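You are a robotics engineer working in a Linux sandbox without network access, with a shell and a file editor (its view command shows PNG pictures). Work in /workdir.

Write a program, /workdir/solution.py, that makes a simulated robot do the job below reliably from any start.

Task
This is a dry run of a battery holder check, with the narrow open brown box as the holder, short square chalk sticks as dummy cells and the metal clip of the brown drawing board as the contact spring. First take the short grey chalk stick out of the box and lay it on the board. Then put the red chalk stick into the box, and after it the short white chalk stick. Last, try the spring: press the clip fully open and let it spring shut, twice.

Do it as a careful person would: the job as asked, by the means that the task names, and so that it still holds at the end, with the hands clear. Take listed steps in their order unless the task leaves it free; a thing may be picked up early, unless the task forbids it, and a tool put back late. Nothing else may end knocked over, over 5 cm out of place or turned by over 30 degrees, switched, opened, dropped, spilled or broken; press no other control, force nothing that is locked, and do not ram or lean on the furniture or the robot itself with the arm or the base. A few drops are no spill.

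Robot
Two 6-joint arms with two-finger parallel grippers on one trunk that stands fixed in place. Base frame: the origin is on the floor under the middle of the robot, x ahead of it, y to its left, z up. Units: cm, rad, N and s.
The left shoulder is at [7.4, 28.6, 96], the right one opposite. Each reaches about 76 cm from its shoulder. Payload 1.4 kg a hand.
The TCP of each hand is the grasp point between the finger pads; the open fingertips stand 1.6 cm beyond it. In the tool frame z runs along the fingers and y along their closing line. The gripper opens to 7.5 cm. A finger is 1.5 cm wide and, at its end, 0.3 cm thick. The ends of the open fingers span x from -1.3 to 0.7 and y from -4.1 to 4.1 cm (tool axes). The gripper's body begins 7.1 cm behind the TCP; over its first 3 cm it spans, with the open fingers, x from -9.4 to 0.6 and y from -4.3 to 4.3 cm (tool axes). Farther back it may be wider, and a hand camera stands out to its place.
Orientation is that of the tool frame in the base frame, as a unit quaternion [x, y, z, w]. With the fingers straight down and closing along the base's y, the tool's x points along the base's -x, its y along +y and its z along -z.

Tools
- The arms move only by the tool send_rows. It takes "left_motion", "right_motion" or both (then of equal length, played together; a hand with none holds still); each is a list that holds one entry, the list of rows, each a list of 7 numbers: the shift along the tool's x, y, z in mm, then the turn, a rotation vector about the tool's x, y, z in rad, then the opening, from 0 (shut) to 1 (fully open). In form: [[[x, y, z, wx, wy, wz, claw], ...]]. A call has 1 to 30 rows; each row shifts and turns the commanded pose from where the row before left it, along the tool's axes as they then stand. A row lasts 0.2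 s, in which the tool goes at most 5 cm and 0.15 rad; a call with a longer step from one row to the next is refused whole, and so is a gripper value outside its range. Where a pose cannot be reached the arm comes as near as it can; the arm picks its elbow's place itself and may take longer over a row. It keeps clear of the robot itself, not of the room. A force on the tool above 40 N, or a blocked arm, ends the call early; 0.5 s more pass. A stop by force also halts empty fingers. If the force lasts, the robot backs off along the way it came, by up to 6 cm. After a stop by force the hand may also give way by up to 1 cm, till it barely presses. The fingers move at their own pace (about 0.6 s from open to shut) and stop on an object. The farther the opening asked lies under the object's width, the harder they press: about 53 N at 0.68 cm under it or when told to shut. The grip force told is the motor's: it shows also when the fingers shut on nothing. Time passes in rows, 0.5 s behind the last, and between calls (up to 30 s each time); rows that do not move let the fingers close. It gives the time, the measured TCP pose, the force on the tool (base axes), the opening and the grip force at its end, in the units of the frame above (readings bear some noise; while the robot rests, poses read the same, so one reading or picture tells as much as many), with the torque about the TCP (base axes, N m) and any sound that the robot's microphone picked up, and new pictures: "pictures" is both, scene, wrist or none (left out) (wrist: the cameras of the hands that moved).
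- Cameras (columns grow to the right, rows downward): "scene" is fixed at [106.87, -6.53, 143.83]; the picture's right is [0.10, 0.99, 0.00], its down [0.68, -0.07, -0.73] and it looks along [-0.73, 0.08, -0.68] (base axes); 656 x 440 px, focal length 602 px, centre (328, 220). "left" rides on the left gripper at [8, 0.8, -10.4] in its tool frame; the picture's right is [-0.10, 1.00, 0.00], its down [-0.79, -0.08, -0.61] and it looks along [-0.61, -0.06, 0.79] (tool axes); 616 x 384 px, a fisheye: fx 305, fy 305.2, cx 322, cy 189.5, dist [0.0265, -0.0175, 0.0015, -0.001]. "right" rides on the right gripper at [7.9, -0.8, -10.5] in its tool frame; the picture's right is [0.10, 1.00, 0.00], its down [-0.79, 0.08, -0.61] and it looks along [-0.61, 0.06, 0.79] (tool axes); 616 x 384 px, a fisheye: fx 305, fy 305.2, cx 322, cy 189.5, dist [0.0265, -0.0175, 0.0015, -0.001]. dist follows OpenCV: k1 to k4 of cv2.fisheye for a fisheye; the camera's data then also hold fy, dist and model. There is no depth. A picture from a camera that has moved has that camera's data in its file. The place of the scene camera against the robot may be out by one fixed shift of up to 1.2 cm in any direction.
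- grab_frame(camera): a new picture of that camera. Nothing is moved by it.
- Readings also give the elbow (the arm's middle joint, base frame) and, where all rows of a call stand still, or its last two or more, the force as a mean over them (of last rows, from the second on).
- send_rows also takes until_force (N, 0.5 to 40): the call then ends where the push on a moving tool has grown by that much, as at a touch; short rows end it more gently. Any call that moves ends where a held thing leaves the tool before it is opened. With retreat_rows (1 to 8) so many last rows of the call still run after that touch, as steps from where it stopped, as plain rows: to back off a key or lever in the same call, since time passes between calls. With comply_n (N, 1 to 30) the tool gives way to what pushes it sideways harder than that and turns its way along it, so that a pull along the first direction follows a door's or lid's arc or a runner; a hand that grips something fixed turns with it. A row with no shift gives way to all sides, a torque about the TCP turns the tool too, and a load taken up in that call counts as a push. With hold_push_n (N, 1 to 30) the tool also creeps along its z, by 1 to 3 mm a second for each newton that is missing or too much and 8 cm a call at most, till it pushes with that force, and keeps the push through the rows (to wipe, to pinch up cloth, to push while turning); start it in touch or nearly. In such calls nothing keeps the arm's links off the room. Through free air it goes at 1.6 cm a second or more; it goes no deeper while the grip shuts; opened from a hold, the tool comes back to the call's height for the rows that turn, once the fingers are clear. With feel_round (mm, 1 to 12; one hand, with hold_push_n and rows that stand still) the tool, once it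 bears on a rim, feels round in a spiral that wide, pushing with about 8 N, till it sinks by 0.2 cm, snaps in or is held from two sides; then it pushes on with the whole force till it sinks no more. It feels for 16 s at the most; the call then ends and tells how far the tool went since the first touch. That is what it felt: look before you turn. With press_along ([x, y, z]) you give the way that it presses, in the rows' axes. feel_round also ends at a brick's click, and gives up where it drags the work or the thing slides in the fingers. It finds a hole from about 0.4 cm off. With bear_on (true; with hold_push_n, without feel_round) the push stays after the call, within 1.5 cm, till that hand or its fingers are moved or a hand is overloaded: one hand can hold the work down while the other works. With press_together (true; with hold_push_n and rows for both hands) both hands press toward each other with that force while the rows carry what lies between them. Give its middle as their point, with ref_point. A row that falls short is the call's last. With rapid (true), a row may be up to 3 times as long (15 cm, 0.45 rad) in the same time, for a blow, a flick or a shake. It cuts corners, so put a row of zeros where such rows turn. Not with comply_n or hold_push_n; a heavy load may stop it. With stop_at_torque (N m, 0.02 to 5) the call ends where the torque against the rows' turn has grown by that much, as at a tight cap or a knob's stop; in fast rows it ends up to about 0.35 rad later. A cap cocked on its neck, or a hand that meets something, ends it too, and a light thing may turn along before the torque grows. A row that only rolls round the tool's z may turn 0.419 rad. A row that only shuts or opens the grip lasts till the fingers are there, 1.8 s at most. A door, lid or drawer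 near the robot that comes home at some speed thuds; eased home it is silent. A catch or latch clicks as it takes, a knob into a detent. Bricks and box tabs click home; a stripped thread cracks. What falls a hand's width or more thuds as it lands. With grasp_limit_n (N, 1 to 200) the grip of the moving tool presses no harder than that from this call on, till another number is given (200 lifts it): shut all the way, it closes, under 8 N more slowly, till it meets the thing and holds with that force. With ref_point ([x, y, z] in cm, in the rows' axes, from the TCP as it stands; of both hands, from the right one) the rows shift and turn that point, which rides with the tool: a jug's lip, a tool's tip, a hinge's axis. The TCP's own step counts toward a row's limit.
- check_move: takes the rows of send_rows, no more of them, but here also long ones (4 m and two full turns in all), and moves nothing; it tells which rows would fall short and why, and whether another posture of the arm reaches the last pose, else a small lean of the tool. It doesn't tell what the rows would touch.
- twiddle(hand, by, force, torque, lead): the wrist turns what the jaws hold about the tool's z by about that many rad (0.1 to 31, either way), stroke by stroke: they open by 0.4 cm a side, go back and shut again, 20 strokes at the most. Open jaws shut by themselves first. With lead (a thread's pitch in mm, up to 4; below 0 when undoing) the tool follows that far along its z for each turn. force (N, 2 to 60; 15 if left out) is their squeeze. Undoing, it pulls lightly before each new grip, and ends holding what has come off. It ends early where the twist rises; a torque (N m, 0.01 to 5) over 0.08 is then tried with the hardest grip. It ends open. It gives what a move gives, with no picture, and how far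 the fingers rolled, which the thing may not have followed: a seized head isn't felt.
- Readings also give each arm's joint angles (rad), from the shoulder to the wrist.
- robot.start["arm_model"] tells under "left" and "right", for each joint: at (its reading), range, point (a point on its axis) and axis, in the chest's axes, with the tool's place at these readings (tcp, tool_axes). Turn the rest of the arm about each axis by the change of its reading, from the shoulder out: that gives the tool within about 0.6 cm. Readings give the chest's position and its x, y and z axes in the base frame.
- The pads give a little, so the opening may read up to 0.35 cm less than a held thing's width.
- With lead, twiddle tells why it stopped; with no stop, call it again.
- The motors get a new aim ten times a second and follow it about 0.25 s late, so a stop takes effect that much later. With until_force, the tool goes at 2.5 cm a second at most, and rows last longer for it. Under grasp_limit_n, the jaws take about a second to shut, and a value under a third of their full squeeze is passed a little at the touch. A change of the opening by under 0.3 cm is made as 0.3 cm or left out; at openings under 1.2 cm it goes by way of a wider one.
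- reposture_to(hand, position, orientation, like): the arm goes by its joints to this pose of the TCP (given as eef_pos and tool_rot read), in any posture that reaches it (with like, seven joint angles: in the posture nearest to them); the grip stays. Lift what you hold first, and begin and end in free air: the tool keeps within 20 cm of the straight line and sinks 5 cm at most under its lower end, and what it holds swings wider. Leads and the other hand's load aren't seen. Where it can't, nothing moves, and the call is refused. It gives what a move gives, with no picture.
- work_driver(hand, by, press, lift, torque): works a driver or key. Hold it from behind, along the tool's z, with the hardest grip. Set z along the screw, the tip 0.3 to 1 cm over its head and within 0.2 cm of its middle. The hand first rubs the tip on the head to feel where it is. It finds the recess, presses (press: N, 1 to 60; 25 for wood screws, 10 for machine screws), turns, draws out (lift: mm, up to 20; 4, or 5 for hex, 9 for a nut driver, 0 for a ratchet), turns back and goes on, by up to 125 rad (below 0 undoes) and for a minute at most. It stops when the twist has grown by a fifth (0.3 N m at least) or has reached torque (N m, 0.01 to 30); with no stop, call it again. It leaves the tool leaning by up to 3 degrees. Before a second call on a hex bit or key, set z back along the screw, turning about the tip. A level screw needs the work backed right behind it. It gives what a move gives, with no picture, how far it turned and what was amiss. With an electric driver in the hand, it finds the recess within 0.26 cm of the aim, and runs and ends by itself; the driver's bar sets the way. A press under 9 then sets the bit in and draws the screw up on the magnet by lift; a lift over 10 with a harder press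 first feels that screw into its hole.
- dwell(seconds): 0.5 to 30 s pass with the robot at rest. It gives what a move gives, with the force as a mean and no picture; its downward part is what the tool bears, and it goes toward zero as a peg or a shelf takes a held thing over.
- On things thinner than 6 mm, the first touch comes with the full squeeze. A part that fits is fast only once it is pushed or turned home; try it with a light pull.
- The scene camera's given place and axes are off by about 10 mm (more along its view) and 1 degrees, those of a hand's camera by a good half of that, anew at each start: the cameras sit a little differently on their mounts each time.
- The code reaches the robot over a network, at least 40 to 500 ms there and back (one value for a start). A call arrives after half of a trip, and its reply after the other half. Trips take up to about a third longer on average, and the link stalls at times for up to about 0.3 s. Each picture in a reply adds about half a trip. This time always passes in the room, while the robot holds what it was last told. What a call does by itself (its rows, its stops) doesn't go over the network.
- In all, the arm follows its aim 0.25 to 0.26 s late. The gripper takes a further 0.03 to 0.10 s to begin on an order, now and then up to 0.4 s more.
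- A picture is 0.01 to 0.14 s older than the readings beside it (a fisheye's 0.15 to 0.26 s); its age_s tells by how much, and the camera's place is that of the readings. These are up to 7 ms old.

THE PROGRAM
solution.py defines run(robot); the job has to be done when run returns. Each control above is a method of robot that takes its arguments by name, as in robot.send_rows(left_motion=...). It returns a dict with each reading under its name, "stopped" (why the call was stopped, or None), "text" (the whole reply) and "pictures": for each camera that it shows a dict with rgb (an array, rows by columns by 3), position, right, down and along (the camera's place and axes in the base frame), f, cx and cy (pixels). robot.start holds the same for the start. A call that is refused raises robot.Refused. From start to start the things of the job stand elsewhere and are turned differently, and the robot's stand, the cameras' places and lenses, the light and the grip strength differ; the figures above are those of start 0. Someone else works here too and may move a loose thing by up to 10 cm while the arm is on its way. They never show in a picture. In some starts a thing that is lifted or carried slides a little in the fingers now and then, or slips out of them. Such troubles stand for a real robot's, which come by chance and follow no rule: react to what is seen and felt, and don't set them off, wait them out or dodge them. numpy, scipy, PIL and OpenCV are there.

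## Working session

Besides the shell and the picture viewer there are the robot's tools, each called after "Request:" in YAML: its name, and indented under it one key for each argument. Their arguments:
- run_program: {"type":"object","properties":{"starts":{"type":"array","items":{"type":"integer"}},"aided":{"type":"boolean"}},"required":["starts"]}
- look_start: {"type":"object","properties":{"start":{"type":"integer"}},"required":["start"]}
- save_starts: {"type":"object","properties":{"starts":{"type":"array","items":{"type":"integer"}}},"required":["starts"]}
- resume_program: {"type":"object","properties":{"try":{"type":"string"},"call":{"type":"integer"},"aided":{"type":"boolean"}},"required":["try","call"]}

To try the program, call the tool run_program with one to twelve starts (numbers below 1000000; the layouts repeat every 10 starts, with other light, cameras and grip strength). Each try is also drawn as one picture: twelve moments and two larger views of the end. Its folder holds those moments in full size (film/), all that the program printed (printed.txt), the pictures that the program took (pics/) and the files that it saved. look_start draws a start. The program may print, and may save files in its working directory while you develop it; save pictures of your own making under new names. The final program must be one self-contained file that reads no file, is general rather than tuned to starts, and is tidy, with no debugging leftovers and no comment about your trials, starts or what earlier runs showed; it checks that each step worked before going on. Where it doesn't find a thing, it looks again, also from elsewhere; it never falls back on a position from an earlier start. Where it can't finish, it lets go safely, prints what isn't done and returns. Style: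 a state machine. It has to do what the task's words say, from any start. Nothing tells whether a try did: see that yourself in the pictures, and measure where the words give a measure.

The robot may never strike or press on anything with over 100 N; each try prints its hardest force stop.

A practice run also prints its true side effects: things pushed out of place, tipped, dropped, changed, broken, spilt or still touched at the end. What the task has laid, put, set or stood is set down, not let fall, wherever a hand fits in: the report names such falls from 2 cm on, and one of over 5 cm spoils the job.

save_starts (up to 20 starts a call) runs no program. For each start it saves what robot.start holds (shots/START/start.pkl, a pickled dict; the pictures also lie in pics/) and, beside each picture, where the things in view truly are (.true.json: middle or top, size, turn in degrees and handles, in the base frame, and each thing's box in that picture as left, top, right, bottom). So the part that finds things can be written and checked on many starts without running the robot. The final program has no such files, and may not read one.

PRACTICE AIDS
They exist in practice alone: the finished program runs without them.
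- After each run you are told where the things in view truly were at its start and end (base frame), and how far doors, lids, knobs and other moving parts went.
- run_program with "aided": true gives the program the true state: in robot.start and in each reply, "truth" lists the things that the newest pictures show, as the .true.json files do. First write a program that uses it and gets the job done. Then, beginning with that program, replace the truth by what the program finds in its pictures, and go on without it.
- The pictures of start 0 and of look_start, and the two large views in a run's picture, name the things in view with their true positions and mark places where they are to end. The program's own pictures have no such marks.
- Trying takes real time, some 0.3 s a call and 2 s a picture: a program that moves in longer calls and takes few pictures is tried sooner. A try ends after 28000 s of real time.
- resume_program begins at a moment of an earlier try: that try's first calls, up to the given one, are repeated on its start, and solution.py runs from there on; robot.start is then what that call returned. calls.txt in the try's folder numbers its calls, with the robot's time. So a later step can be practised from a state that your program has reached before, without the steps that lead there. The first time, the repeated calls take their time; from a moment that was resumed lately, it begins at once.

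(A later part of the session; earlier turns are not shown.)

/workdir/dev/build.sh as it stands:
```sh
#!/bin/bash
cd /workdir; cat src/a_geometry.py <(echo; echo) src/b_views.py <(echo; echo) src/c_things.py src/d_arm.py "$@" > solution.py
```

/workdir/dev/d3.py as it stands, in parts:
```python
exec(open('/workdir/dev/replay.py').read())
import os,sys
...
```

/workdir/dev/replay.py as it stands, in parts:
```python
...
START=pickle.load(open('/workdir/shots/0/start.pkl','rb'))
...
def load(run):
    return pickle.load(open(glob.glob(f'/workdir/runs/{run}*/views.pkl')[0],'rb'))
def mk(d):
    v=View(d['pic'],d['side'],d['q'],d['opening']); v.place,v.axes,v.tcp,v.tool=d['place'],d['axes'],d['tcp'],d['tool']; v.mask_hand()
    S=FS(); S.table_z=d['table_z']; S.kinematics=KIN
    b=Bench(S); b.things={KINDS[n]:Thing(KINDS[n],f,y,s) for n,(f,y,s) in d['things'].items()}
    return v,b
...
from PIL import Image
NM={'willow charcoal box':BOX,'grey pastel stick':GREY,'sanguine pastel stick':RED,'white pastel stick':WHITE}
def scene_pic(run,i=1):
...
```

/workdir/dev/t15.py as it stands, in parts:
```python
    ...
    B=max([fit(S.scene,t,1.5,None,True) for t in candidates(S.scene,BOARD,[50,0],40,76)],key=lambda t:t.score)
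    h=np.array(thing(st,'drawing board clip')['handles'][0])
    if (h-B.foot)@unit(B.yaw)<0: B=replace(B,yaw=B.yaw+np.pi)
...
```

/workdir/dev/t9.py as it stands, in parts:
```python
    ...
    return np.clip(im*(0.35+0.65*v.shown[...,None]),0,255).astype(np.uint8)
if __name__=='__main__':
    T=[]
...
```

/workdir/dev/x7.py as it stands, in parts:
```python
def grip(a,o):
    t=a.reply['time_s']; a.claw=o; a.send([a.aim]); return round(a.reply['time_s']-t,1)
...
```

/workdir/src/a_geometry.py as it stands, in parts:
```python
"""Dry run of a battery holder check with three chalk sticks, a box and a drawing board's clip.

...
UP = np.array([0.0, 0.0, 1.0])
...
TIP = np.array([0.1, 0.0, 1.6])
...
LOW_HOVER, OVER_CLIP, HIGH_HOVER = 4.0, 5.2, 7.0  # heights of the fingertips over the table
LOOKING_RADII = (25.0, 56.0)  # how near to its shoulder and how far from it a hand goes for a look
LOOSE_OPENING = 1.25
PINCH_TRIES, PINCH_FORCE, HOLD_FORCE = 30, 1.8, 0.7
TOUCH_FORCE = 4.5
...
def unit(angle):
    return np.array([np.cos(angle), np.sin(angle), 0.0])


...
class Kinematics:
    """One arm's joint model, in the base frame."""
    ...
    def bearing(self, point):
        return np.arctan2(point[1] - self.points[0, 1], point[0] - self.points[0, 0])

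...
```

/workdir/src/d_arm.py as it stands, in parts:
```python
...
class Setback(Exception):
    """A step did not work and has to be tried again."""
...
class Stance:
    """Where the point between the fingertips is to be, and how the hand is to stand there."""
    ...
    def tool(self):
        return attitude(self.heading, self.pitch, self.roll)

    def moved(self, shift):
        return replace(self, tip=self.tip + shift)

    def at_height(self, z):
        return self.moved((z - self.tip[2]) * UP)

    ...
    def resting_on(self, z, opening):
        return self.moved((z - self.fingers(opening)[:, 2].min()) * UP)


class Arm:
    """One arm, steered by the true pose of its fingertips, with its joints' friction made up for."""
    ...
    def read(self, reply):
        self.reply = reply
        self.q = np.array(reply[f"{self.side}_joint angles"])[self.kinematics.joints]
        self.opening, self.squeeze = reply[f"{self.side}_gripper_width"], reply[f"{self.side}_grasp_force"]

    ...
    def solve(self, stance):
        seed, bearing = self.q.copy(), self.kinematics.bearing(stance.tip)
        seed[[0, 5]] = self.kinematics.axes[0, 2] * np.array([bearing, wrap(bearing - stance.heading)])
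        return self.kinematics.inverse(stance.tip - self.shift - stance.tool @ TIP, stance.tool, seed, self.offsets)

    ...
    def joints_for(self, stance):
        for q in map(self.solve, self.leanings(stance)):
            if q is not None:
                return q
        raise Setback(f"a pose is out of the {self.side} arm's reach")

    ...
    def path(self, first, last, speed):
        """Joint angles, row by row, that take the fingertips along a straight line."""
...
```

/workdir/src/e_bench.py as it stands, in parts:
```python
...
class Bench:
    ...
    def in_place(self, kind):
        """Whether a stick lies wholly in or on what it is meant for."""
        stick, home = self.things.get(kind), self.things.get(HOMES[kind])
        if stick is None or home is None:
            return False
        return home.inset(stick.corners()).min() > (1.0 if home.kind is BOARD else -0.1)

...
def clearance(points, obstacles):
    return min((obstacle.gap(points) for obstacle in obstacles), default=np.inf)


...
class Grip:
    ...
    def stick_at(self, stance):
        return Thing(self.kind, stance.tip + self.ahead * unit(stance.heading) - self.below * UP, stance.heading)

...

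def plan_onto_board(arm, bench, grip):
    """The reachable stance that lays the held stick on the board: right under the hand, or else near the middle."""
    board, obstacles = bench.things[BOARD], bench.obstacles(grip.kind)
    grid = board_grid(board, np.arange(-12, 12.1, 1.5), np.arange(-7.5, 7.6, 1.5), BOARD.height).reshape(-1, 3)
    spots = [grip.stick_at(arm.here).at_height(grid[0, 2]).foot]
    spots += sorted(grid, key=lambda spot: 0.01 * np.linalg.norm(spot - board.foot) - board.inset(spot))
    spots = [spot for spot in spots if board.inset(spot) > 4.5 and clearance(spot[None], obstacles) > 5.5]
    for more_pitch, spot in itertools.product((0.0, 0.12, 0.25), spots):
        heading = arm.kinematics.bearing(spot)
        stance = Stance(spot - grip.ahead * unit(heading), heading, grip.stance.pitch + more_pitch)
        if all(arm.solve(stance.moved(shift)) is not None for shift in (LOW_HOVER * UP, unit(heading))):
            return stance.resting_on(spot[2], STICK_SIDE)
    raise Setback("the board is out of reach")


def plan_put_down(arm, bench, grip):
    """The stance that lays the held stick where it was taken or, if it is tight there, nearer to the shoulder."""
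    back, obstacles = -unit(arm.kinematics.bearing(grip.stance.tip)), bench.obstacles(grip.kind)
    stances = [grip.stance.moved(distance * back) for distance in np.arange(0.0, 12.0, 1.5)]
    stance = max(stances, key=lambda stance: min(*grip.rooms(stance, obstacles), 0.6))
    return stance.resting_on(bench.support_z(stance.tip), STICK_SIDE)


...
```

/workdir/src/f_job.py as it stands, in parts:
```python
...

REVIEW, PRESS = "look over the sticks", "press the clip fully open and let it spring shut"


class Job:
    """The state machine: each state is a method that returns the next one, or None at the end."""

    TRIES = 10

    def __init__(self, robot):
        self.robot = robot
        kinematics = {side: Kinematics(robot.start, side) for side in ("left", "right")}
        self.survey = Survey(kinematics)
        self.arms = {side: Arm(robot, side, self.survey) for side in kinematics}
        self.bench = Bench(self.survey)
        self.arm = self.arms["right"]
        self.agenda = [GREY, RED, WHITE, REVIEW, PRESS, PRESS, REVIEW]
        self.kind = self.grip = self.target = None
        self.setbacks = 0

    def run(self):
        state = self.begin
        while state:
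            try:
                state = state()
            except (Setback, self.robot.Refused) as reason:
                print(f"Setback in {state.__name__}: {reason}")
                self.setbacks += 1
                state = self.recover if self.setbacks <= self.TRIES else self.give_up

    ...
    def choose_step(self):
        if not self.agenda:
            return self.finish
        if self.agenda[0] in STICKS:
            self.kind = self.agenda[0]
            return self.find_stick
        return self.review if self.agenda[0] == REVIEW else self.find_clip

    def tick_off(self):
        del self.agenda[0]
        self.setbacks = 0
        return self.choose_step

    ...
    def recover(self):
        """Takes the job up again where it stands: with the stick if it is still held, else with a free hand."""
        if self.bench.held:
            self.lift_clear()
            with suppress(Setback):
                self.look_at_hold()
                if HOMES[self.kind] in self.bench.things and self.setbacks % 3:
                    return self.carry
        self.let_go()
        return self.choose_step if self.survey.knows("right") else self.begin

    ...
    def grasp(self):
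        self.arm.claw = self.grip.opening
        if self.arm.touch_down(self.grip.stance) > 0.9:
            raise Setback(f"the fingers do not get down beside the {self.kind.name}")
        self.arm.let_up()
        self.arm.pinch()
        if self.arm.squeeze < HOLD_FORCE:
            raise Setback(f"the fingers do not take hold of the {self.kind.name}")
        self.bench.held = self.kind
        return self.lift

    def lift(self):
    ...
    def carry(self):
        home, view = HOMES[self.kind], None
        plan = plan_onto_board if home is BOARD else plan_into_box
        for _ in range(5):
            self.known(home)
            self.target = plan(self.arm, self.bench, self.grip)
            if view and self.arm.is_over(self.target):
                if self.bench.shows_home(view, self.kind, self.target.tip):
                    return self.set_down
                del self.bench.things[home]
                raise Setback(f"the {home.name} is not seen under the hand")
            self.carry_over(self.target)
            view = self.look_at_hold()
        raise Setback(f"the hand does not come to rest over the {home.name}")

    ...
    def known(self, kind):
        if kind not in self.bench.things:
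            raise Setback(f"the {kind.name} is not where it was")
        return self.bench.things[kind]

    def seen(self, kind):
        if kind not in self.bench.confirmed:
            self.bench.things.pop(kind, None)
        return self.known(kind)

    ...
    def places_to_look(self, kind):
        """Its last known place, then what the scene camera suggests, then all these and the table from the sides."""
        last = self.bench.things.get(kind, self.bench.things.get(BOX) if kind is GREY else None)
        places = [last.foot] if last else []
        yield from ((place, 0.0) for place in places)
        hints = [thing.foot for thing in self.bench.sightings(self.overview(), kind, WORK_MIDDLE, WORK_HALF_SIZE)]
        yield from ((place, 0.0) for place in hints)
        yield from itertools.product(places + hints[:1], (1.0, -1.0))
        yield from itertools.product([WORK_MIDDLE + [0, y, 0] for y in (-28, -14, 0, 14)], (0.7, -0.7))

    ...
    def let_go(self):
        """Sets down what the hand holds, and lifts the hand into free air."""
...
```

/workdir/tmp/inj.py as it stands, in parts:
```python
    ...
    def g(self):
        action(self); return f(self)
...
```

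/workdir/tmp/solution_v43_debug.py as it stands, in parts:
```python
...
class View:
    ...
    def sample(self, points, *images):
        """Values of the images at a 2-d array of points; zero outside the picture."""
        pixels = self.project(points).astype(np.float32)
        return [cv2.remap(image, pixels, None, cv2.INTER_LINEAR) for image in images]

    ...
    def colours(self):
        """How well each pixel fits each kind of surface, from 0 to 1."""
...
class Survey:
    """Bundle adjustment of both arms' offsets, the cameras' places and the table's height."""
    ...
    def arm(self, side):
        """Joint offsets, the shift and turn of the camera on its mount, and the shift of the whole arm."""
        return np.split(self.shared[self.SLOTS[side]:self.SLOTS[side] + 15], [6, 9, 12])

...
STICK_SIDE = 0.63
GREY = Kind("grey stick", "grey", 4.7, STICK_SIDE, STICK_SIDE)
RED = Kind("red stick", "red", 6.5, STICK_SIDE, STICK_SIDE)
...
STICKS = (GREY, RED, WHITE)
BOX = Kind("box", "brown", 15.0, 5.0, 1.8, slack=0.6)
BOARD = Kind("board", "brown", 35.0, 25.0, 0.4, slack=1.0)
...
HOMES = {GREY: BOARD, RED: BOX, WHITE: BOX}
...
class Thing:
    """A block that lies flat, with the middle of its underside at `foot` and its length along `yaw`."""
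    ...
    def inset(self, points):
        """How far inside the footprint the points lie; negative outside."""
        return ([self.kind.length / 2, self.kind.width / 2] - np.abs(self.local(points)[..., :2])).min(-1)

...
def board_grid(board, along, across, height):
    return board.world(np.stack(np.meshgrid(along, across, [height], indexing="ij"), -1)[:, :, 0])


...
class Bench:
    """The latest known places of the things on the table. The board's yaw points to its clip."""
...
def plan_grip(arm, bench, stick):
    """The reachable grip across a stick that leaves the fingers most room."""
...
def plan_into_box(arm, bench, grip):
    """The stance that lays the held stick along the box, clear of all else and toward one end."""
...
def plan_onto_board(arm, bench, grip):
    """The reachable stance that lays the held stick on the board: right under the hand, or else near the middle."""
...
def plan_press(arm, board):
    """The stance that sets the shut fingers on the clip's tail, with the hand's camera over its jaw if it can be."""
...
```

```bash
cd /workdir && cat > dev/d4.py <<'EOF'
exec(open('/workdir/dev/replay.py').read())
class R: start=START
def setup(s):
    st=pickle.load(open(f'/workdir/shots/{s}/start.pkl','rb')); R.start=st
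    K={k:Kinematics(st,k) for k in ('left','right')}; S=Survey(K); b=Bench(S)
    T={t['name']:t for t in json.load(open(glob.glob(f'/workdir/shots/{s}/pics/*scene.true.json')[0]))}
    return {k:Arm(R,k,S) for k in K},b,T
if __name__=='__main__':
  for s in range(10):
    arms,b,T=setup(s); arm=arms['right']
    def th(kind,n,z=76.0): return Thing(kind,np.r_[T[n]['centre'][:2],z],np.radians(T[n]['yaw']),1.0)
    box=th(BOX,'willow charcoal box'); grey=th(GREY,'grey pastel stick',76.15); red=th(RED,'sanguine pastel stick'); c=np.array(T['drawing board']['centre']); k=np.array(T['drawing board clip']['centre'])
    board=Thing(BOARD,np.r_[c[:2],76.0],np.arctan2(*(k-c)[1::-1]),1.0)
    res=[]
    for a in np.arange(0,6.28,np.pi/4):
        d=10*unit(a); r=''
        mv=lambda t:replace(t,foot=t.foot+d)
        def tr(f,tag):
            try: x=f(); st=getattr(x,'stance',x); return x,'' if st.pitch<0.62 and abs(st.roll)<0.25 else '%s(%.2f,%.2f)'%(tag,st.pitch,st.roll)
            except Setback: return None,tag+'!'
        b.things={BOX:mv(box),BOARD:board,GREY:mv(grey)}; g2,e=tr(lambda:plan_grip(arm,b,mv(grey)),'G'); r+=e
        b.things={BOX:box,BOARD:board,GREY:grey}; g=plan_grip(arm,b,grey); gr=plan_grip(arm,b,red)
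        b.things={BOX:box,BOARD:mv(board)}; arm.q=arm.joints_for(g.stance); arm.stance=g.stance
        r+=tr(lambda:plan_onto_board(arm,b,g),'B')[1]
        r+=tr(lambda:plan_press(arms['left'],mv(board)),'P')[1]
        b.things={BOX:mv(box),BOARD:board}; r+=tr(lambda:plan_into_box(arm,b,gr),'X')[1]
        b.things={BOX:box,BOARD:board}; r+=tr(lambda:plan_grip(arm,b,mv(red)),'R')[1]
        if r: res.append('%d:%s'%(round(np.degrees(a)),r))
    print(s,box.foot[:2],board.foot[:2],'%.0f'%np.degrees(board.yaw),' '.join(res))
EOF
time python dev/d4.py
```

```text
Traceback (most recent call last):
  File "/workdir/dev/d4.py", line 10, in <module>
    arms,b,T=setup(s); arm=arms['right']
             ~~~~~^^^
  File "/workdir/dev/d4.py", line 6, in setup
    T={t['name']:t for t in json.load(open(glob.glob(f'/workdir/shots/{s}/pics/*scene.true.json')[0]))}
       ~^^^^^^^^
TypeError: string indices must be integers, not 'str'

real	0m0.438s
user	0m0.498s
sys	0m0.075s
```

```bash
cd /workdir && python -c "
import json,glob
d=json.load(open(glob.glob('shots/3/pics/*scene.true.json')[0])); print(d.keys()); k=[k for k in d if isinstance(d[k],list)][0]; print([ (t['name'],t.get('centre'),t.get('yaw')) for t in d[k]][:9])"; ls shots | tr '\n' ' '
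```

```text
dict_keys(['time_s', 'things'])
[('grey pastel stick', [63.0, -14.0, 76.5], 0.0), ('drawing board', None, -3.0), ('sanguine pastel stick', [54.0, -11.9, 76.3], -170.0), ('willow box', None, -90.0), ('white pastel stick', [47.8, -10.0, 76.3], 104.0), ('drawing board clip', [53.0, 27.1, 77.4], None), ('drawing board', [52.4, 12.9, 76.9], -3.0), ('sandpaper block', [72.0, -52.0, 76.4], -70.0)]
0 1 10 100 101 102 103 104 105 106 107 108 109 11 110 111 112 113 114 115 116 117 118 119 12 120 121 122 123 124 125 126 127 128 129 13 130 131 132 133 134 135 136 137 138 139 14 140 141 142 143 144 145 146 147 148 149 15 150 151 152 153 154 155 156 157 158 16 17 18 19 2 3 33 4 5 6 7 8 9 
```

```bash
cd /workdir && sed -i "s/true.json')\[0\]))}/true.json')[0]))['things'] if 'centre' in t}/" dev/d4.py && time python dev/d4.py
```

```text
0 [ 63. -19.] [49.9 15.2] -86 0:G(0.78,0.24)P(0.42,0.42)X! 45:G(0.78,0.00)B(0.67,0.00)X(0.36,-0.54) 90:B(0.67,0.00)X(0.12,-0.36) 315:G(0.66,0.00)P(0.60,0.36)X(0.00,0.54)
1 [ 58. -14.] [44.5 12.9] -88 0:G(0.66,0.00)X(0.00,0.48) 45:G(0.66,0.00)X(0.24,-0.42) 315:X(0.00,0.36)
2 [58. -9.] [48. 20.] -90 0:G(0.72,0.06)P(0.24,0.30)X(0.36,-0.48) 45:G(0.78,0.00)B!X(0.30,-0.48)R(0.30,0.30) 90:B!X(0.24,-0.30) 315:X(0.12,0.36)Traceback (most recent call last):
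  File "/workdir/dev/d4.py", line 12, in <module>
    box=th(BOX,'willow charcoal box'); grey=th(GREY,'grey pastel stick',76.15); red=th(RED,'sanguine pastel stick'); c=np.array(T['drawing board']['centre']); k=np.array(T['drawing board clip']['centre'])
  File "/workdir/dev/d4.py", line 11, in th
    def th(kind,n,z=76.0): return Thing(kind,np.r_[T[n]['centre'][:2],z],np.radians(T[n]['yaw']),1.0)
                                                   ~^^^
KeyError: 'willow charcoal box'

real	0m38.514s
user	0m38.467s
sys	0m0.062s
```

```bash
cd /workdir && python - <<'EOF'
s=open('dev/d4.py').read()
s=s.replace("""T={t['name']:t for t in json.load(open(glob.glob(f'/workdir/shots/{s}/pics/*scene.true.json')[0]))['things'] if 'centre' in t}""",
"""T={t['name']:t for f in glob.glob(f'/workdir/shots/{s}/pics/*.true.json')+glob.glob(f'/workdir/shots/1[0-5]{s}/pics/*.true.json') for t in json.load(open(f))['things'] if 'centre' in t}""")
s=s.replace("for s in range(10):","for s in map(int,sys.argv[1:]):")
open('dev/d4.py','w').write(s)
EOF
(python dev/d4.py 3 4 5 6 > tmp/o1.txt &  python dev/d4.py 7 8 9 > tmp/o2.txt; wait); cat tmp/o1.txt tmp/o2.txt
```

```text
3 [ 63. -14.] [52.4 12.9] 88 0:G(0.78,0.42)X! 45:G(0.78,0.24)X(0.72,-0.54) 90:G(0.66,0.00)X(0.30,-0.36) 315:G(0.72,0.00)X(0.18,0.54)
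4 [ 53. -14.] [41.  17.3] 91 0:X(0.00,0.30)
5 [ 58. -14.] [48. 15.] -90 0:G(0.66,0.06)P(0.42,0.30)X(0.12,0.48) 45:G(0.66,0.00)B!X(0.24,-0.42) 315:P(0.54,0.30)X(0.12,0.36)
6 [ 53. -14.] [38.9 19.4] 94 0:X(0.00,0.30)
7 [ 58. -14.] [48. 15.] -90 0:G(0.66,0.00)P(0.42,0.30)X(0.00,0.48) 45:G(0.66,0.00)B!X(0.24,-0.42) 315:P(0.54,0.30)X(0.00,0.36)
8 [58. -9.] [44.  21.3] -98 0:G(0.72,0.06)X(0.36,-0.48) 45:G(0.78,0.00)B!X(0.30,-0.48) 90:B!X(0.24,-0.30) 315:X(0.00,0.36)
9 [ 58. -14.] [44.8 15.9] 103 0:G(0.66,0.06)X(0.00,0.48) 45:G(0.66,0.00)X(0.24,-0.42) 315:X(0.00,0.36)
```

```bash
cd /workdir && python - <<'EOF'
s=open('src/e_bench.py').read()
a=s.index('def plan_onto_board'); b=s.index('def plan_put_down')
s=s[:a]+'''def plan_onto_board(arm, bench, grip):
    """The reachable stance that lays the held stick on the board: right under the hand, or else near the middle."""
    board, obstacles = bench.things[BOARD], bench.obstacles(grip.kind)
    grid = board_grid(board, np.arange(-13.5, 13.6, 1.5), np.arange(-8.75, 8.8, 1.25), BOARD.height).reshape(-1, 3)
    spots = [grip.stick_at(arm.here).at_height(grid[0, 2]).foot]
    spots += sorted(grid, key=lambda spot: 0.01 * np.linalg.norm(spot - board.foot) - board.inset(spot))
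    rooms = [min(board.inset(spot), clearance(spot[None], obstacles) - 1) for spot in spots]
    for least_room, more_pitch in ((4.5, 0.0), (4.5, 0.12), (4.5, 0.25), (3.3, 0.25), (3.3, 0.4)):
        for spot in itertools.compress(spots, np.greater(rooms, least_room)):
            heading = arm.kinematics.bearing(spot)
            stance = Stance(spot - grip.ahead * unit(heading), heading, grip.stance.pitch + more_pitch)
            if all(arm.solve(stance.moved(shift)) is not None for shift in (LOW_HOVER * UP, unit(heading))):
                return stance.resting_on(spot[2], STICK_SIDE)
    raise Setback("the board is out of reach")


'''+s[b:]
open('src/e_bench.py','w').write(s)

s=open('src/f_job.py').read()
s=s.replace("    TRIES = 10\n","    SETBACKS = 24\n").replace("self.setbacks <= self.TRIES","self.setbacks <= self.SETBACKS")
s=s.replace("""        del self.agenda[0]
        self.setbacks = 0
""","""        del self.agenda[0]
""")
s=s.replace("""                if HOMES[self.kind] in self.bench.things and self.setbacks % 3:
                    return self.carry
        self.let_go()
        return""","""                if HOMES[self.kind] in self.bench.things and not self.strays() and self.setbacks % 3:
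                    return self.carry
        self.let_go()
        self.agenda[:0] = self.strays()
        return""")
s=s.replace("""            self.known(home)
            self.target = plan(""","""            self.known(home)
            for kind in self.strays():
                raise Setback(f"the {kind.name} is no longer seen in the {home.name}")
            self.target = plan(""")
s=s.replace('''    def seen(self, kind):''','''    def strays(self):
        """The sticks that were laid where the next one is to go, but whose place there is no longer known."""
        home = HOMES.get(self.agenda[0])
        return [kind for kind in STICKS if HOMES[kind] is home and kind not in self.agenda
                and not self.bench.in_place(kind)]

    def seen(self, kind):''')
s=s.replace('''        """Its last known place, then what the scene camera suggests, then all these and the table from the sides."""
        last = self.bench.things.get(kind, self.bench.things.get(BOX) if kind is GREY else None)
        places = [last.foot] if last else []
''','''        """Its last place, the box, what the scene camera suggests, then all these and the table from the sides."""
        likely = (kind, BOX) if kind in STICKS else (kind,)
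        places = [self.bench.things[other].foot for other in likely if other in self.bench.things]
''')
open('src/f_job.py','w').write(s)
EOF
(python dev/d4.py 2 5 > tmp/o1.txt &  python dev/d4.py 8 0 > tmp/o2.txt; wait); cat tmp/o1.txt tmp/o2.txt
```

```text
2 [58. -9.] [48. 20.] -90 0:G(0.72,0.06)P(0.24,0.30)X(0.36,-0.48) 45:G(0.78,0.00)X(0.30,-0.48)R(0.30,0.30) 90:X(0.24,-0.30) 315:X(0.12,0.36)
5 [ 58. -14.] [48. 15.] -90 0:G(0.66,0.06)P(0.42,0.30)X(0.12,0.48) 45:G(0.66,0.00)X(0.24,-0.42) 315:P(0.54,0.30)X(0.12,0.36)
8 [58. -9.] [44.  21.3] -98 0:G(0.72,0.06)X(0.36,-0.48) 45:G(0.78,0.00)X(0.30,-0.48) 90:X(0.24,-0.30) 315:X(0.00,0.36)
0 [ 63. -19.] [49.9 15.2] -86 0:G(0.78,0.24)P(0.42,0.42)X! 45:G(0.78,0.00)B(0.67,0.00)X(0.36,-0.54) 90:B(0.67,0.00)X(0.12,-0.36) 315:G(0.66,0.00)P(0.60,0.36)X(0.00,0.54)
```

```bash
cd /workdir && python - <<'EOF'
s=open('src/f_job.py').read()
s=s.replace('''REVIEW, PRESS = "look over the sticks", "press the clip fully open and let it spring shut"
''','''REVIEW = "look over the sticks"
PRESS = "press the clip fully open and let it spring shut"
FINISH = "take the hands clear"
''')
s=s.replace("PRESS, PRESS, REVIEW]","PRESS, PRESS, REVIEW, FINISH]")
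s=s.replace('''        if not self.agenda:
            return self.finish
        if self.agenda[0] in STICKS:
            self.kind = self.agenda[0]
            return self.find_stick
        return self.review if self.agenda[0] == REVIEW else self.find_clip
''','''        step = self.agenda[0]
        if step in STICKS:
            self.kind = step
            return self.find_stick
        return {REVIEW: self.review, PRESS: self.find_clip, FINISH: self.finish}[step]
''')
s=s.replace('''            raise Setback(f"the fingers do not take hold of the {self.kind.name}")
''','''            raise Setback(f"the fingers do not take hold of the {self.kind.name}")
        if self.arm.opening > WIDEST_HOLD:
            raise Setback(f"the fingers hold more than the {self.kind.name}")
''')
open('src/f_job.py','w').write(s)
s=open('src/a_geometry.py').read()
s=s.replace("LOOSE_OPENING = 1.25\n","LOOSE_OPENING, WIDEST_HOLD = 1.25, 0.745\n")
open('src/a_geometry.py','w').write(s)
EOF
dev/build.sh src/e_bench.py src/f_job.py dev/debug.py tmp/inj.py; python -c "import ast;ast.parse(open('solution.py').read())"
```

```text
(no output)
```

Request:
run_program:
  starts: [230,232,234,235,237,238]
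  aided: true

```text
start 230: the program ran to its end; ended at 357 s after 218 calls; force stops 0; side effects: none; picture: runs/058_start230/film.png
truly, at the start (base frame, cm): grey pastel stick middle [63.0, -19.0, 76.5], turned 0.0 degrees; drawing board top [49.8, 16.4, 76.4], turned -176.0 degrees; sanguine pastel stick middle [43.8, -15.2, 76.3], turned -47.0 degrees; willow box top [63.0, -19.0, 76.1], turned -90.0 degrees; white pastel stick middle [52.5, -20.3, 76.3], turned 3.0 degrees; drawing board clip middle [50.9, 1.0, 77.4], turned to -0.0 degrees (shut 0.0, open 32.0); drawing board middle [49.9, 15.2, 76.9], turned -176.0 degrees; willow charcoal box middle [63.0, -19.0, 76.9], turned -90.0 degrees
truly, at the end (base frame, cm): grey pastel stick middle [49.4, 11.8, 76.7], turned 45.0 degrees; drawing board top [49.8, 16.4, 76.4], turned -176.0 degrees; sanguine pastel stick middle [63.0, -22.5, 76.5], turned -91.0 degrees; willow box top [62.6, -19.3, 76.1], turned -91.0 degrees; white pastel stick middle [63.1, -15.8, 76.5], turned 89.0 degrees; drawing board clip middle [50.9, 1.0, 77.4], turned to -0.0 degrees (shut 0.0, open 32.0); drawing board middle [49.9, 15.2, 76.9], turned -176.0 degrees
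truly, parts that move: drawing board clip turns from 0 (shut) to 32 (open) degrees: -0 at the start, -0 to 32 on the way, -0 at the end; compass leg turns from 0 (shut) to 45 (open) degrees: 0 at the start, 0 to 0 on the way, 0 at the end
## shifted ['box', 'grey stick'] [-5.23  6.47]
## shifted ['board'] [4.03 3.04]
## shifted ['red stick'] [-6.17  3.06]
Setback in align_with_stick: the red stick is not where it was
## shifted ['box'] [-8.08  1.73]
## shifted ['white stick'] [-4.86 -3.38]
Setback in align_with_stick: the white stick is not where it was
## shifted ['box', 'red stick'] [-6.51  0.78]
Setback in carry: the red stick is no longer seen in the box
## shifted ['board', 'grey stick'] [-6.86  7.  ]
The job is done.

start 232: the program ran to its end; ended at 438 s after 273 calls; force stops 0; side effects: none; picture: runs/058_start232/film.png
truly, at the start (base frame, cm): grey pastel stick middle [58.0, -9.0, 76.5], turned 0.0 degrees; drawing board top [48.0, 21.2, 76.4], turned 180.0 degrees; sanguine pastel stick middle [47.9, -2.2, 76.3], turned 161.0 degrees; willow box top [58.0, -9.0, 76.1], turned -90.0 degrees; white pastel stick middle [50.6, -7.9, 76.3], turned -41.0 degrees; drawing board clip middle [48.0, 5.8, 77.4], turned to -0.0 degrees (shut 0.0, open 32.0); drawing board middle [48.0, 20.0, 76.9], turned 180.0 degrees; sandpaper block middle [67.0, -47.0, 76.4], turned -70.0 degrees; willow charcoal box middle [58.0, -9.0, 76.9], turned -90.0 degrees; sponge middle [65.5, -71.0, 77.6]; finished leaf study middle [76.5, 29.5, 76.0], its own corners [[61.1, 39.2, 76.0], [62.2, 18.2, 76.0], [91.9, 19.8, 76.2], [90.8, 40.7, 76.0]], 100% lying open
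truly, at the end (base frame, cm): grey pastel stick middle [38.2, 21.0, 76.7], turned 58.0 degrees; drawing board top [48.0, 21.2, 76.4], turned 180.0 degrees; sanguine pastel stick middle [58.1, -12.8, 76.5], turned -88.0 degrees; willow box top [58.2, -9.3, 76.1], turned -89.0 degrees; white pastel stick middle [58.3, -6.0, 76.5], turned 93.0 degrees; drawing board clip middle [48.0, 5.8, 77.4], turned to -0.0 degrees (shut 0.0, open 32.0); drawing board middle [48.0, 20.0, 76.9], turned 180.0 degrees
truly, parts that move: drawing board clip turns from 0 (shut) to 32 (open) degrees: -0 at the start, -0 to 32 on the way, -0 at the end
## shifted ['box', 'grey stick'] [-6.53 -2.26]
Setback in align_with_stick: the grey stick is not where it was
## shifted ['board'] [-6.02  7.92]
## shifted ['red stick'] [ 1.74 -6.24]
## shifted ['box'] [0.09 7.32]
Setback in carry: the box is not seen under the hand
## shifted ['white stick'] [-8.19 -2.18]
## shifted ['box', 'red stick'] [-0.6   7.45]
Setback in check_laid: the white stick does not lie where it should
Setback in set_down: stopped in row 8 (right hand): the held thing left the tool; the commanded pose is now the measured one
## shifted ['board', 'grey stick'] [4.92 5.74]
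Setback in find_clip: the board is not where it was
The job is done.

start 234: the program ran to its end; ended at 273 s after 168 calls; force stops 0; side effects: none; picture: runs/058_start234/film.png
truly, at the start (base frame, cm): grey pastel stick middle [53.0, -14.0, 76.5], turned 0.0 degrees; drawing board top [41.0, 16.1, 76.4], turned 1.0 degrees; sanguine pastel stick middle [32.2, -5.7, 76.3], turned 90.0 degrees; willow box top [53.0, -14.0, 76.1], turned -90.0 degrees; white pastel stick middle [37.7, -9.3, 76.3], turned 65.0 degrees; drawing board clip middle [40.7, 31.5, 77.4], turned to -0.0 degrees (shut 0.0, open 32.0); drawing board middle [41.0, 17.3, 76.9], turned 1.0 degrees; sandpaper block middle [62.0, -52.0, 76.4], turned -70.0 degrees; sponge middle [60.5, -76.0, 77.6]; vinyl eraser middle [71.0, -43.0, 76.6], turned 15.0 degrees; finished leaf study middle [71.5, 24.5, 76.0], its own corners [[56.1, 34.2, 76.0], [57.2, 13.2, 76.0], [86.9, 14.8, 76.2], [85.8, 35.7, 76.0]], 100% lying open; willow charcoal box middle [53.0, -14.0, 76.9], turned -90.0 degrees; soft charcoal pencil middle [66.7, -27.5, 76.3], turned -170.0 degrees; thin paper stump middle [73.0, -64.5, 76.4], turned 5.0 degrees; small blending brush middle [74.0, -60.0, 76.4], turned -13.0 degrees
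truly, at the end (base frame, cm): grey pastel stick middle [41.3, 9.9, 76.7], turned 49.0 degrees; drawing board top [41.0, 16.1, 76.4], turned 1.0 degrees; sanguine pastel stick middle [52.6, -17.5, 76.5], turned 90.0 degrees; willow box top [52.7, -14.1, 76.1], turned -90.0 degrees; white pastel stick middle [52.6, -10.6, 76.5], turned 90.0 degrees; drawing board clip middle [40.7, 31.5, 77.4], turned to -0.0 degrees (shut 0.0, open 32.0); drawing board middle [41.0, 17.3, 76.9], turned 1.0 degrees; willow charcoal box middle [52.7, -14.1, 76.9], turned -90.0 degrees
truly, parts that move: drawing board clip turns from 0 (shut) to 32 (open) degrees: -0 at the start, -0 to 32 on the way, -0 at the end
## shifted ['box', 'grey stick'] [-4.07 -0.03]
## shifted ['board'] [4.49 0.73]
## shifted ['red stick'] [1.4  5.79]
## shifted ['box'] [5.97 0.35]
## shifted ['white stick'] [8.06 2.63]
## shifted ['box', 'red stick'] [ 2.09 -4.49]
Setback in carry: the red stick is no longer seen in the box
## shifted ['board', 'grey stick'] [3.39 2.62]
The job is done.

start 235: the program ran to its end; ended at 366 s after 233 calls; force stops 0; side effects: none; picture: runs/058_start235/film.png
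truly, at the start (base frame, cm): grey pastel stick middle [58.0, -14.0, 76.5], turned 0.0 degrees; drawing board top [48.0, 16.2, 76.4], turned 180.0 degrees; sanguine pastel stick middle [49.8, -7.1, 76.3], turned -2.0 degrees; willow box top [58.0, -14.0, 76.1], turned -90.0 degrees; white pastel stick middle [38.7, -13.0, 76.3], turned 147.0 degrees; drawing board clip middle [48.0, 0.8, 77.4], turned to -0.0 degrees (shut 0.0, open 32.0); drawing board middle [48.0, 15.0, 76.9], turned 180.0 degrees; willow charcoal box middle [58.0, -14.0, 76.9], turned -90.0 degrees
truly, at the end (base frame, cm): grey pastel stick middle [43.4, 10.4, 76.7], turned 48.0 degrees; drawing board top [48.0, 16.2, 76.4], turned 180.0 degrees; sanguine pastel stick middle [58.5, -10.9, 76.5], turned 90.0 degrees; willow box top [57.8, -14.1, 76.1], turned -90.0 degrees; white pastel stick middle [58.0, -17.9, 76.5], turned -90.0 degrees; drawing board clip middle [48.0, 0.8, 77.4], turned to -0.0 degrees (shut 0.0, open 32.0); drawing board middle [48.0, 15.0, 76.9], turned 180.0 degrees
truly, parts that move: drawing board clip turns from 0 (shut) to 32 (open) degrees: -0 at the start, -0 to 32 on the way, -0 at the end; compass leg turns from 0 (shut) to 45 (open) degrees: 0 at the start, 0 to 0 on the way, 0 at the end
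## shifted ['box', 'grey stick'] [ 2.77 -4.52]
## shifted ['board'] [-4.27 -2.78]
## shifted ['red stick'] [-5.38  6.55]
## shifted ['box'] [ 4.23 -0.87]
## shifted ['white stick'] [-5.74 -2.15]
## shifted ['box', 'red stick'] [-6.53  5.27]
Setback in carry: the red stick is no longer seen in the box
## shifted ['board', 'grey stick'] [ 4.21 -0.74]
Setback in find_clip: the board is not where it was
The job is done.

start 237: the program ran to its end; ended at 351 s after 223 calls; force stops 0; side effects: none; picture: runs/058_start237/film.png
truly, at the start (base frame, cm): grey pastel stick middle [58.0, -14.0, 76.5], turned 0.0 degrees; drawing board top [48.0, 16.2, 76.4], turned 180.0 degrees; sanguine pastel stick middle [46.7, -21.0, 76.3], turned 177.0 degrees; willow box top [58.0, -14.0, 76.1], turned -90.0 degrees; white pastel stick middle [38.5, -16.1, 76.3], turned 31.0 degrees; drawing board clip middle [48.0, 0.8, 77.4], turned to -0.0 degrees (shut 0.0, open 32.0); drawing board middle [48.0, 15.0, 76.9], turned 180.0 degrees; willow charcoal box middle [58.0, -14.0, 76.9], turned -90.0 degrees
truly, at the end (base frame, cm): grey pastel stick middle [44.2, 9.3, 76.7], turned 44.0 degrees; drawing board top [48.0, 16.2, 76.4], turned 180.0 degrees; sanguine pastel stick middle [57.8, -17.3, 76.5], turned -90.0 degrees; willow box top [57.5, -14.2, 76.1], turned -91.0 degrees; white pastel stick middle [58.5, -10.3, 76.5], turned 90.0 degrees; drawing board clip middle [48.0, 0.8, 77.4], turned to -0.0 degrees (shut 0.0, open 32.0); drawing board middle [48.0, 15.0, 76.9], turned 180.0 degrees
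truly, parts that move: drawing board clip turns from 0 (shut) to 32 (open) degrees: -0 at the start, -0 to 32 on the way, -0 at the end
## shifted ['box', 'grey stick'] [0.6  4.62]
## shifted ['board'] [-0.68 -5.47]
## shifted ['red stick'] [-1.35 -6.17]
## shifted ['box'] [-6.47 -3.83]
## shifted ['white stick'] [-8.03  0.32]
Setback in align_with_stick: the white stick is not where it was
## shifted ['box', 'red stick'] [ 1.88 -3.69]
Setback in carry: the red stick is no longer seen in the box
## shifted ['board', 'grey stick'] [-3.44 -5.01]
Setback in find_clip: the board is not where it was
The job is done.

start 238: the program ran to its end; ended at 432 s after 221 calls; force stops 0; side effects: none; picture: runs/058_start238/film.png
truly, at the start (base frame, cm): grey pastel stick middle [58.0, -9.0, 76.5], turned 0.0 degrees; drawing board top [44.2, 22.5, 76.4], turned 172.0 degrees; sanguine pastel stick middle [49.0, -15.0, 76.3], turned 88.0 degrees; willow box top [58.0, -9.0, 76.1], turned -90.0 degrees; white pastel stick middle [34.7, -12.4, 76.3], turned -114.0 degrees; drawing board clip middle [42.1, 7.2, 77.4], turned to -0.0 degrees (shut 0.0, open 32.0); drawing board middle [44.0, 21.3, 76.9], turned 172.0 degrees; willow charcoal box middle [58.0, -9.0, 76.9], turned -90.0 degrees; soft charcoal pencil middle [71.7, -22.5, 76.3], turned -170.0 degrees
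truly, at the end (base frame, cm): grey pastel stick middle [34.5, 18.9, 76.7], turned 59.0 degrees; drawing board top [44.2, 22.5, 76.4], turned 172.0 degrees; sanguine pastel stick middle [58.6, -12.2, 76.5], turned 91.0 degrees; willow box top [58.1, -9.0, 76.1], turned -90.0 degrees; white pastel stick middle [58.7, -5.3, 76.5], turned -88.0 degrees; drawing board clip middle [42.1, 7.2, 77.4], turned to -0.0 degrees (shut 0.0, open 32.0); drawing board middle [44.0, 21.3, 76.9], turned 172.0 degrees
truly, parts that move: drawing board clip turns from 0 (shut) to 32 (open) degrees: -0 at the start, -0 to 32 on the way, -0 at the end
## shifted ['box', 'grey stick'] [4.28 0.67]
## shifted ['board'] [-7.54  3.7 ]
## shifted ['red stick'] [4.89 6.43]
## shifted ['box'] [-5.74 -4.05]
## shifted ['white stick'] [ 5.94 -3.01]
## shifted ['box', 'red stick'] [2.   4.15]
Setback in carry: the red stick is no longer seen in the box
## shifted ['board', 'grey stick'] [-3.51  7.63]
The job is done.
```

```bash
cd /workdir && grep -n "" runs/058_start232/out.txt | sed -e 's/ stick//g' -e 's/  */ /g' -e 's/\[ /[/g' -e 's/ \]/]/g' -e 's/ F \[.*//' -e 's/ m \[[^]]*\]//' -e 's/boar[^|]*|//' -e 's/| grey [^|]*//' -e 's/draw[^|]*|//' -e 's/tz [0-9.]* //' | awk -F: '/shifted \[.box., .red/{f=1} f' | head -62 | cut -c1-215
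```

```text
102: ## shifted ['box', 'red'] [-0.6 7.45 0.]
103:carry white t228 tip [50.67 -7.45 3.7] w 0.65 1.8 hpr [-39.99 0. 0.]
104: hold whit -0.1 0.0 y-0 s0.45 v0.38 [-0.11 0.04 0.] 0.01 1.3
105: look#26 t236 [58.2 2.13 3.59] err [0.09 -0.59 -0.35] |  red 57.8 -4.4 y92 s0.98 v0.57 | whit 58.2 2.1 y91 s0.00 v0.00 | box 58.1 -0.8 y92 s0.75 v0.35
106: true: grey [38.2, 21.0, 76.7] y58.0 t0 | sang [58.1, -12.5, 76.5] y-89.0 t0 | whit [58.1, 0.9, 79.7] y97.0 t27 | will [58.2, -9.0, 76.9] y-89.0 t0 | draw [48.0, 20.0, 76.9] y180.0 t0
107:set_down white t236 tip [58.2 2.13 3.59] w 0.65 1.3 hpr [90.93 24.06 -13.75]
108:check_laid white t244 tip [58.53 2.43 3.86] w 1.23 0.1 hpr [92.29 20.63 -17.19]
109: look#27 t249 [53.15 -0.23 6.53] err [-0.36 0.12 -0.45] |  red 58.3 -11.8 y92 s0.96 v1.00 | whit 58.7 2.7 y89 s1.00 v0.95 | box 58.3 -8.2 y90 s0.95 v0.93
110: true: grey [38.2, 21.0, 76.7] y58.0 t0 | sang [58.1, -12.7, 76.5] y-89.0 t0 | whit [58.4, 1.4, 76.6] y94.0 t6 | will [58.2, -9.2, 76.9] y-89.0 t0 | draw [48.0, 20.0, 76.9] y180.0 t0
111: !! Setback('the white does not lie where it should')
112:recover white t249 tip [53.15 -0.23 6.53] w 7.49 0.0 hpr [31.97 0. 0.]
113:choose_step white t252 tip [52.85 -0.22 6.74] w 7.49 0.0 hpr [31.97 0. 0.]
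114:find_stick white t252 tip [52.85 -0.22 6.74] w 7.49 0.0 hpr [31.97 0. 0.]
115: look#28 t253 [53.71 -0.18 7.51] err [0.12 0.28 0.52] |  red 58.3 -11.8 y92 s0.97 v1.00 | whit 58.7 2.7 y89 s1.00 v0.95 | box 58.3 -8.2 y90 s0.95 v0.86
116: true: grey [38.2, 21.0, 76.7] y58.0 t0 | sang [58.1, -12.7, 76.5] y-89.0 t0 | whit [58.4, 1.4, 76.6] y94.0 t6 | will [58.2, -9.2, 76.9] y-89.0 t0 | draw [48.0, 20.0, 76.9] y180.0 t0
117:align_with_stick white t253 tip [53.71 -0.18 7.51] w 7.49 0.1 hpr [31.83 0. 0.]
118: look#29 t259 [58.38 1.14 3.55] err [-0.31 -0.45 -1.11] |  red 58.3 -11.8 y92 s0.97 v1.00 | whit 58.6 3.0 y94 s1.00 v0.89 | box 58.2 -8.3 y91 s1.00 v0.34
119: true: grey [38.2, 21.0, 76.7] y58.0 t0 | sang [58.1, -12.7, 76.5] y-89.0 t0 | whit [58.4, 1.4, 76.6] y94.0 t6 | will [58.2, -9.2, 76.9] y-89.0 t0 | draw [48.0, 20.0, 76.9] y180.0 t0
120:grasp white t259 tip [58.38 1.14 3.55] w 2.79 0.1 hpr [88.77 20.63 -17.19]
121:lift white t282 tip [58.81 1.75 0.65] w 0.67 4.2 hpr [94.41 20.63 -17.19]
122: hold whit 0.6 -0.0 y1 s1.00 v0.27 [-0.62 -0.04 0.] 1.25 4.1
123: look#30 t284 [58.83 1.77 3.95] err [0.02 0.02 -0.02] |  red 58.3 -11.8 y92 s0.97 v1.00 | whit 58.7 3.0 y94 s0.00 v0.00 | box 58.3 -8.4 y92 s1.00 v0.31
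124: true: grey [38.2, 21.0, 76.7] y58.0 t0 | sang [58.1, -12.7, 76.5] y-88.0 t0 | whit [58.7, 1.3, 79.8] y99.0 t6 | will [58.2, -9.2, 76.9] y-89.0 t0 | draw [48.0, 20.0, 76.9] y180.0 t0
125:carry white t284 tip [58.83 1.77 3.95] w 0.67 4.1 hpr [94.41 20.63 -17.19]
126: hold whit 0.7 -0.1 y-0 s1.00 v0.27 [0.02 -0.07 0.] 0.63 4.2
127: look#31 t288 [58.9 -5.34 4.7] err [0.43 0.15 0.7] |  red 58.2 -11.9 y92 s1.00 v0.44 | whit 58.9 -4.7 y92 s0.00 v0.00 | box 58.3 -8.4 y92 s1.00 v0.53
128: true: grey [38.2, 21.0, 76.7] y58.0 t0 | sang [58.1, -12.7, 76.5] y-88.0 t0 | whit [58.7, -5.7, 80.7] y96.0 t13 | will [58.2, -9.2, 76.9] y-89.0 t0
129:set_down white t288 tip [58.9 -5.34 4.7] w 0.67 4.2 hpr [92.13 24.06 -6.88]
130: !! Setback('stopped in row 8 (right hand): the held thing left the tool; the commanded pose is now the measured one')
131:recover white t292 tip [58.4 -5.58 0.58] w 0.63 2.8 hpr [92.19 24.06 -6.88]
132: hold whit 0.8 0.0 y-1 s1.00 v0.26 [0.14 0.01 0.] 0.65 3.4
133: look#32 t295 [58.45 -5.66 3.7] err [0.06 -0.07 -0.29] |  red 58.2 -12.0 y92 s1.00 v0.54 | whit 58.4 -5.0 y92 s0.00 v0.00 | box 58.3 -8.7 y92 s1.00 v0.62
134: true: grey [38.2, 21.0, 76.7] y58.0 t0 | sang [58.1, -12.8, 76.5] y-88.0 t0 | whit [58.3, -6.1, 79.5] y93.0 t0 | will [58.2, -9.3, 76.9] y-89.0 t0
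135:carry white t295 tip [58.45 -5.66 3.7] w 0.63 3.4 hpr [92.19 24.06 -6.88]
136: hold whit 0.8 0.0 y-0 s1.00 v0.26 [-0.01 0.05 0.] 0.79 2.9
137: look#33 t299 [58.3 -5.71 3.68] err [-0.15 0.03 -0.29] |  red 58.3 -12.0 y92 s1.00 v0.54 | whit 58.3 -4.9 y92 s0.00 v0.00 | box 58.3 -8.7 y92 s1.00 v0.66
138: true: grey [38.2, 21.0, 76.7] y58.0 t0 | sang [58.1, -12.8, 76.5] y-88.0 t0 | whit [58.1, -6.1, 79.5] y93.0 t0 | will [58.2, -9.3, 76.9] y-89.0 t0
139:set_down white t299 tip [58.3 -5.71 3.68] w 0.63 2.9 hpr [92.04 24.06 -6.88]
140:check_laid white t307 tip [58.45 -5.65 4.03] w 1.23 0.0 hpr [92.1 24.06 -6.88]
141: look#34 t311 [55.78 -6.05 7.06] err [-0.03 0.04 0.07] |  red 58.3 -12.0 y92 s0.96 v1.00 | whit 58.5 -5.2 y93 s0.99 v1.00 | box 58.3 -8.4 y92 s0.99 v1.00
142: true: grey [38.2, 21.0, 76.7] y58.0 t0 | sang [58.1, -12.8, 76.5] y-88.0 t0 | whit [58.3, -6.0, 76.5] y93.0 t0 | will [58.2, -9.3, 76.9] y-89.0 t0 | draw [48.0, 20.0, 76.9] y180.0 t0
143:choose_step white t311 tip [55.78 -6.05 7.06] w 7.5 0.0 hpr [25.65 0. 0.]
144:review white t311 tip [55.78 -6.05 7.06] w 7.5 0.0 hpr [25.65 0. 0.]
145: review boar 48.0 20.8 y-89 s0.99 v0.67 red 58.3 -12.1 y92 s0.77 v1.00 whit 58.4 -5.2 y93 s0.99 v0.93 grey 37.9 21.5 y56 s0.96 v1.00 box 58.4 -8.3 y93 s0.94 v1.00 6
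146:choose_step white t316 tip [25.01 -40.01 20.31] w 7.5 0.0 hpr [0. 0. 0.]
147:find_stick grey t316 tip [25.01 -40.01 20.31] w 7.5 0.0 hpr [0. 0. 0.]
148: look#35 t324 [35.33 17.75 7.05] err [-0.13 0.13 0.05] |  red 58.3 -12.1 y92 s0.77 v1.00 | whit 58.4 -5.2 y93 s0.99 v0.93 | box 58.4 -8.3 y93 s0.94 v1.00
149: true: grey [38.2, 21.0, 76.7] y58.0 t0 | sang [58.1, -12.8, 76.5] y-88.0 t0 | whit [58.3, -6.0, 76.5] y93.0 t0 |  will [58.2, -9.3, 76.9] y-89.0 t0
150:choose_step grey t324 tip [35.33 17.75 7.05] w 7.5 0.0 hpr [58.26 0. 0.]
151: ## shifted ['board', 'grey'] [4.92 5.74 0.]
152:find_clip grey t324 tip [35.33 17.75 7.05] w 7.5 0.0 hpr [58.26 0. 0.]
153: look#36 t334 [42.79 14.68 14.95] err [0.14 -0.16 -0.04] |  red 58.3 -12.1 y92 s0.77 v1.00 | whit 58.4 -5.2 y93 s0.99 v0.93 | box 58.4 -8.3 y93 s0.94 v1.00
154: true: grey [38.2, 21.0, 76.7] y58.0 t0 | sang [58.1, -12.8, 76.5] y-88.0 t0 | whit [58.3, -6.0, 76.5] y93.0 t0 |  will [58.2, -9.3, 76.9] y-89.0 t0
155: look#37 t339 [51.89 12.96 10.38] err [-0.25 0.14 -0.62] |  red 58.3 -12.1 y92 s0.77 v1.00 | whit 58.4 -5.2 y93 s0.99 v0.93 | box 58.4 -8.3 y93 s0.94 v1.00
156: true: grey [38.2, 21.0, 76.7] y58.0 t0 | sang [58.1, -12.8, 76.5] y-88.0 t0 | whit [58.3, -6.0, 76.5] y93.0 t0 |  will [58.2, -9.3, 76.9] y-89.0 t0
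157: look#38 t345 [53.25 11.22 7.96] err [0.04 -0.18 -0.04] |  red 58.3 -12.1 y92 s0.77 v1.00 | whit 59.0 -7.9 y88 s0.84 v1.00 | box 58.6 -10.8 y90 s0.98 v0.77
158: true: grey [38.2, 21.0, 76.7] y58.0 t0 | sang [58.1, -12.8, 76.5] y-88.0 t0 | whit [58.3, -6.0, 76.5] y93.0 t0 |  will [58.2, -9.3, 76.9] y-89.0 t0
159: look#39 t350 [45.57 18.17 13.22] err [0.16 -0.16 1.1] |  red 58.3 -12.1 y92 s0.77 v1.00 | whit 59.0 -7.9 y88 s0.84 v1.00 | box 58.6 -10.8 y90 s0.98 v0.77
160: true: grey [38.2, 21.0, 76.7] y58.0 t0 | sang [58.1, -12.8, 76.5] y-88.0 t0 | whit [58.3, -6.0, 76.5] y93.0 t0 |  will [58.2, -9.3, 76.9] y-89.0 t0
161: look#40 t354 [50.33 24.28 8.98] err [0.19 -0.17 -0.04] |  red 58.3 -12.1 y92 s0.77 v1.00 | whit 59.0 -7.9 y88 s0.84 v1.00 | box 58.6 -10.8 y90 s0.98 v0.77
162: true: grey [38.2, 21.0, 76.7] y58.0 t0 | sang [58.1, -12.8, 76.5] y-88.0 t0 | whit [58.3, -6.0, 76.5] y93.0 t0 |  will [58.2, -9.3, 76.9] y-89.0 t0
163: look#41 t360 [53.19 10.92 5.26] err [-0.01 0.12 -0.6] |  red 58.3 -12.1 y92 s0.77 v1.00 | whit 59.0 -7.9 y88 s0.84 v1.00 | box 58.6 -10.8 y90 s0.98 v0.77
```

```bash
cd /workdir && for d in runs/03[78]* runs/04[234]* runs/05[78]*; do grep -v "true:" $d/out.txt | grep -B3 "^set_down \(red\|white\)" | grep "look#" | grep -o "box [0-9. -]*y[-0-9]* s[0-9.]* v[0-9.]*" | awk '{printf "%s/%s ", $5,$6}'; done | tr ' ' '\n' | sort | awk 'NF{n++; if(n<=14) printf "%s ",$0} END{print n}'; grep -h "brown" runs/04[34]*/out.txt runs/05[78]*/out.txt | sort -k2 -n | head -4
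```

```text
s0.75/v0.35 s0.80/v0.61 s0.80/v0.64 s0.83/v0.64 s0.90/v0.61 s0.91/v0.43 s0.93/v0.53 s0.96/v0.52 s0.97/v0.46 s0.98/v0.39 s0.98/v0.55 s0.99/v0.37 s0.99/v0.38 s0.99/v0.39 121
   brown 0.72 0.88
   brown 0.79 0.87
   brown 0.91 0.88
   brown 1.0 0.83
```

```bash
cd /workdir && cat > dev/d5.py <<'EOF'
exec(open('/workdir/dev/replay.py').read())
import os,sys
res=[]
for run in sorted(sum([glob.glob(f'runs/{p}*') for p in sys.argv[1:]],[])):
    if not os.path.exists(run+'/views.pkl'): continue
    V=pickle.load(open(run+'/views.pkl','rb'))
    for i,d in enumerate(V[:-1]):
        if d.get('held') in ('red stick','white stick') and not V[i+1]['held'] and 'box' in d['things']:
            v,b=mk(d); box=b.things[BOX]; tip=v.tcp+v.tool@TIP
            if box.inset(tip)<0: continue
            g=board_grid(box,np.arange(-7,7.1,0.25),np.arange(-2,2.1,0.25),BOX.height)
            br,tb,sh=v.sample(g,v.colours['brown'],v.colours['table'],v.shown)
            res.append(((tb*sh).sum()/sh.sum(),(br*sh).sum()/sh.sum(),sh.mean(),box.score,run[5:],i))
res.sort(reverse=True)
for r in res[:10]: print('table %.2f brown %.2f shown %.2f score %.2f %s %d'%r)
print(len(res),np.percentile([r[0] for r in res],[50,90]))
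EOF
python dev/d5.py 037 038 042 043 044 057 058
```

```text
table 0.20 brown 0.70 shown 0.70 score 0.75 058_start232 26
table 0.03 brown 0.85 shown 0.69 score 0.96 038_start31 18
table 0.00 brown 0.80 shown 0.43 score 1.00 043_start205 16
table 0.00 brown 0.88 shown 0.70 score 1.00 043_start209 17
table 0.00 brown 0.87 shown 0.72 score 1.00 038_start47 16
table 0.00 brown 0.86 shown 0.37 score 1.00 058_start235 26
table 0.00 brown 0.80 shown 0.62 score 1.00 057_start232 22
table 0.00 brown 0.87 shown 0.61 score 1.00 043_start206 16
table 0.00 brown 0.87 shown 0.71 score 1.00 038_start59 17
table 0.00 brown 0.90 shown 0.71 score 1.00 043_start207 16
108 [0. 0.]
```

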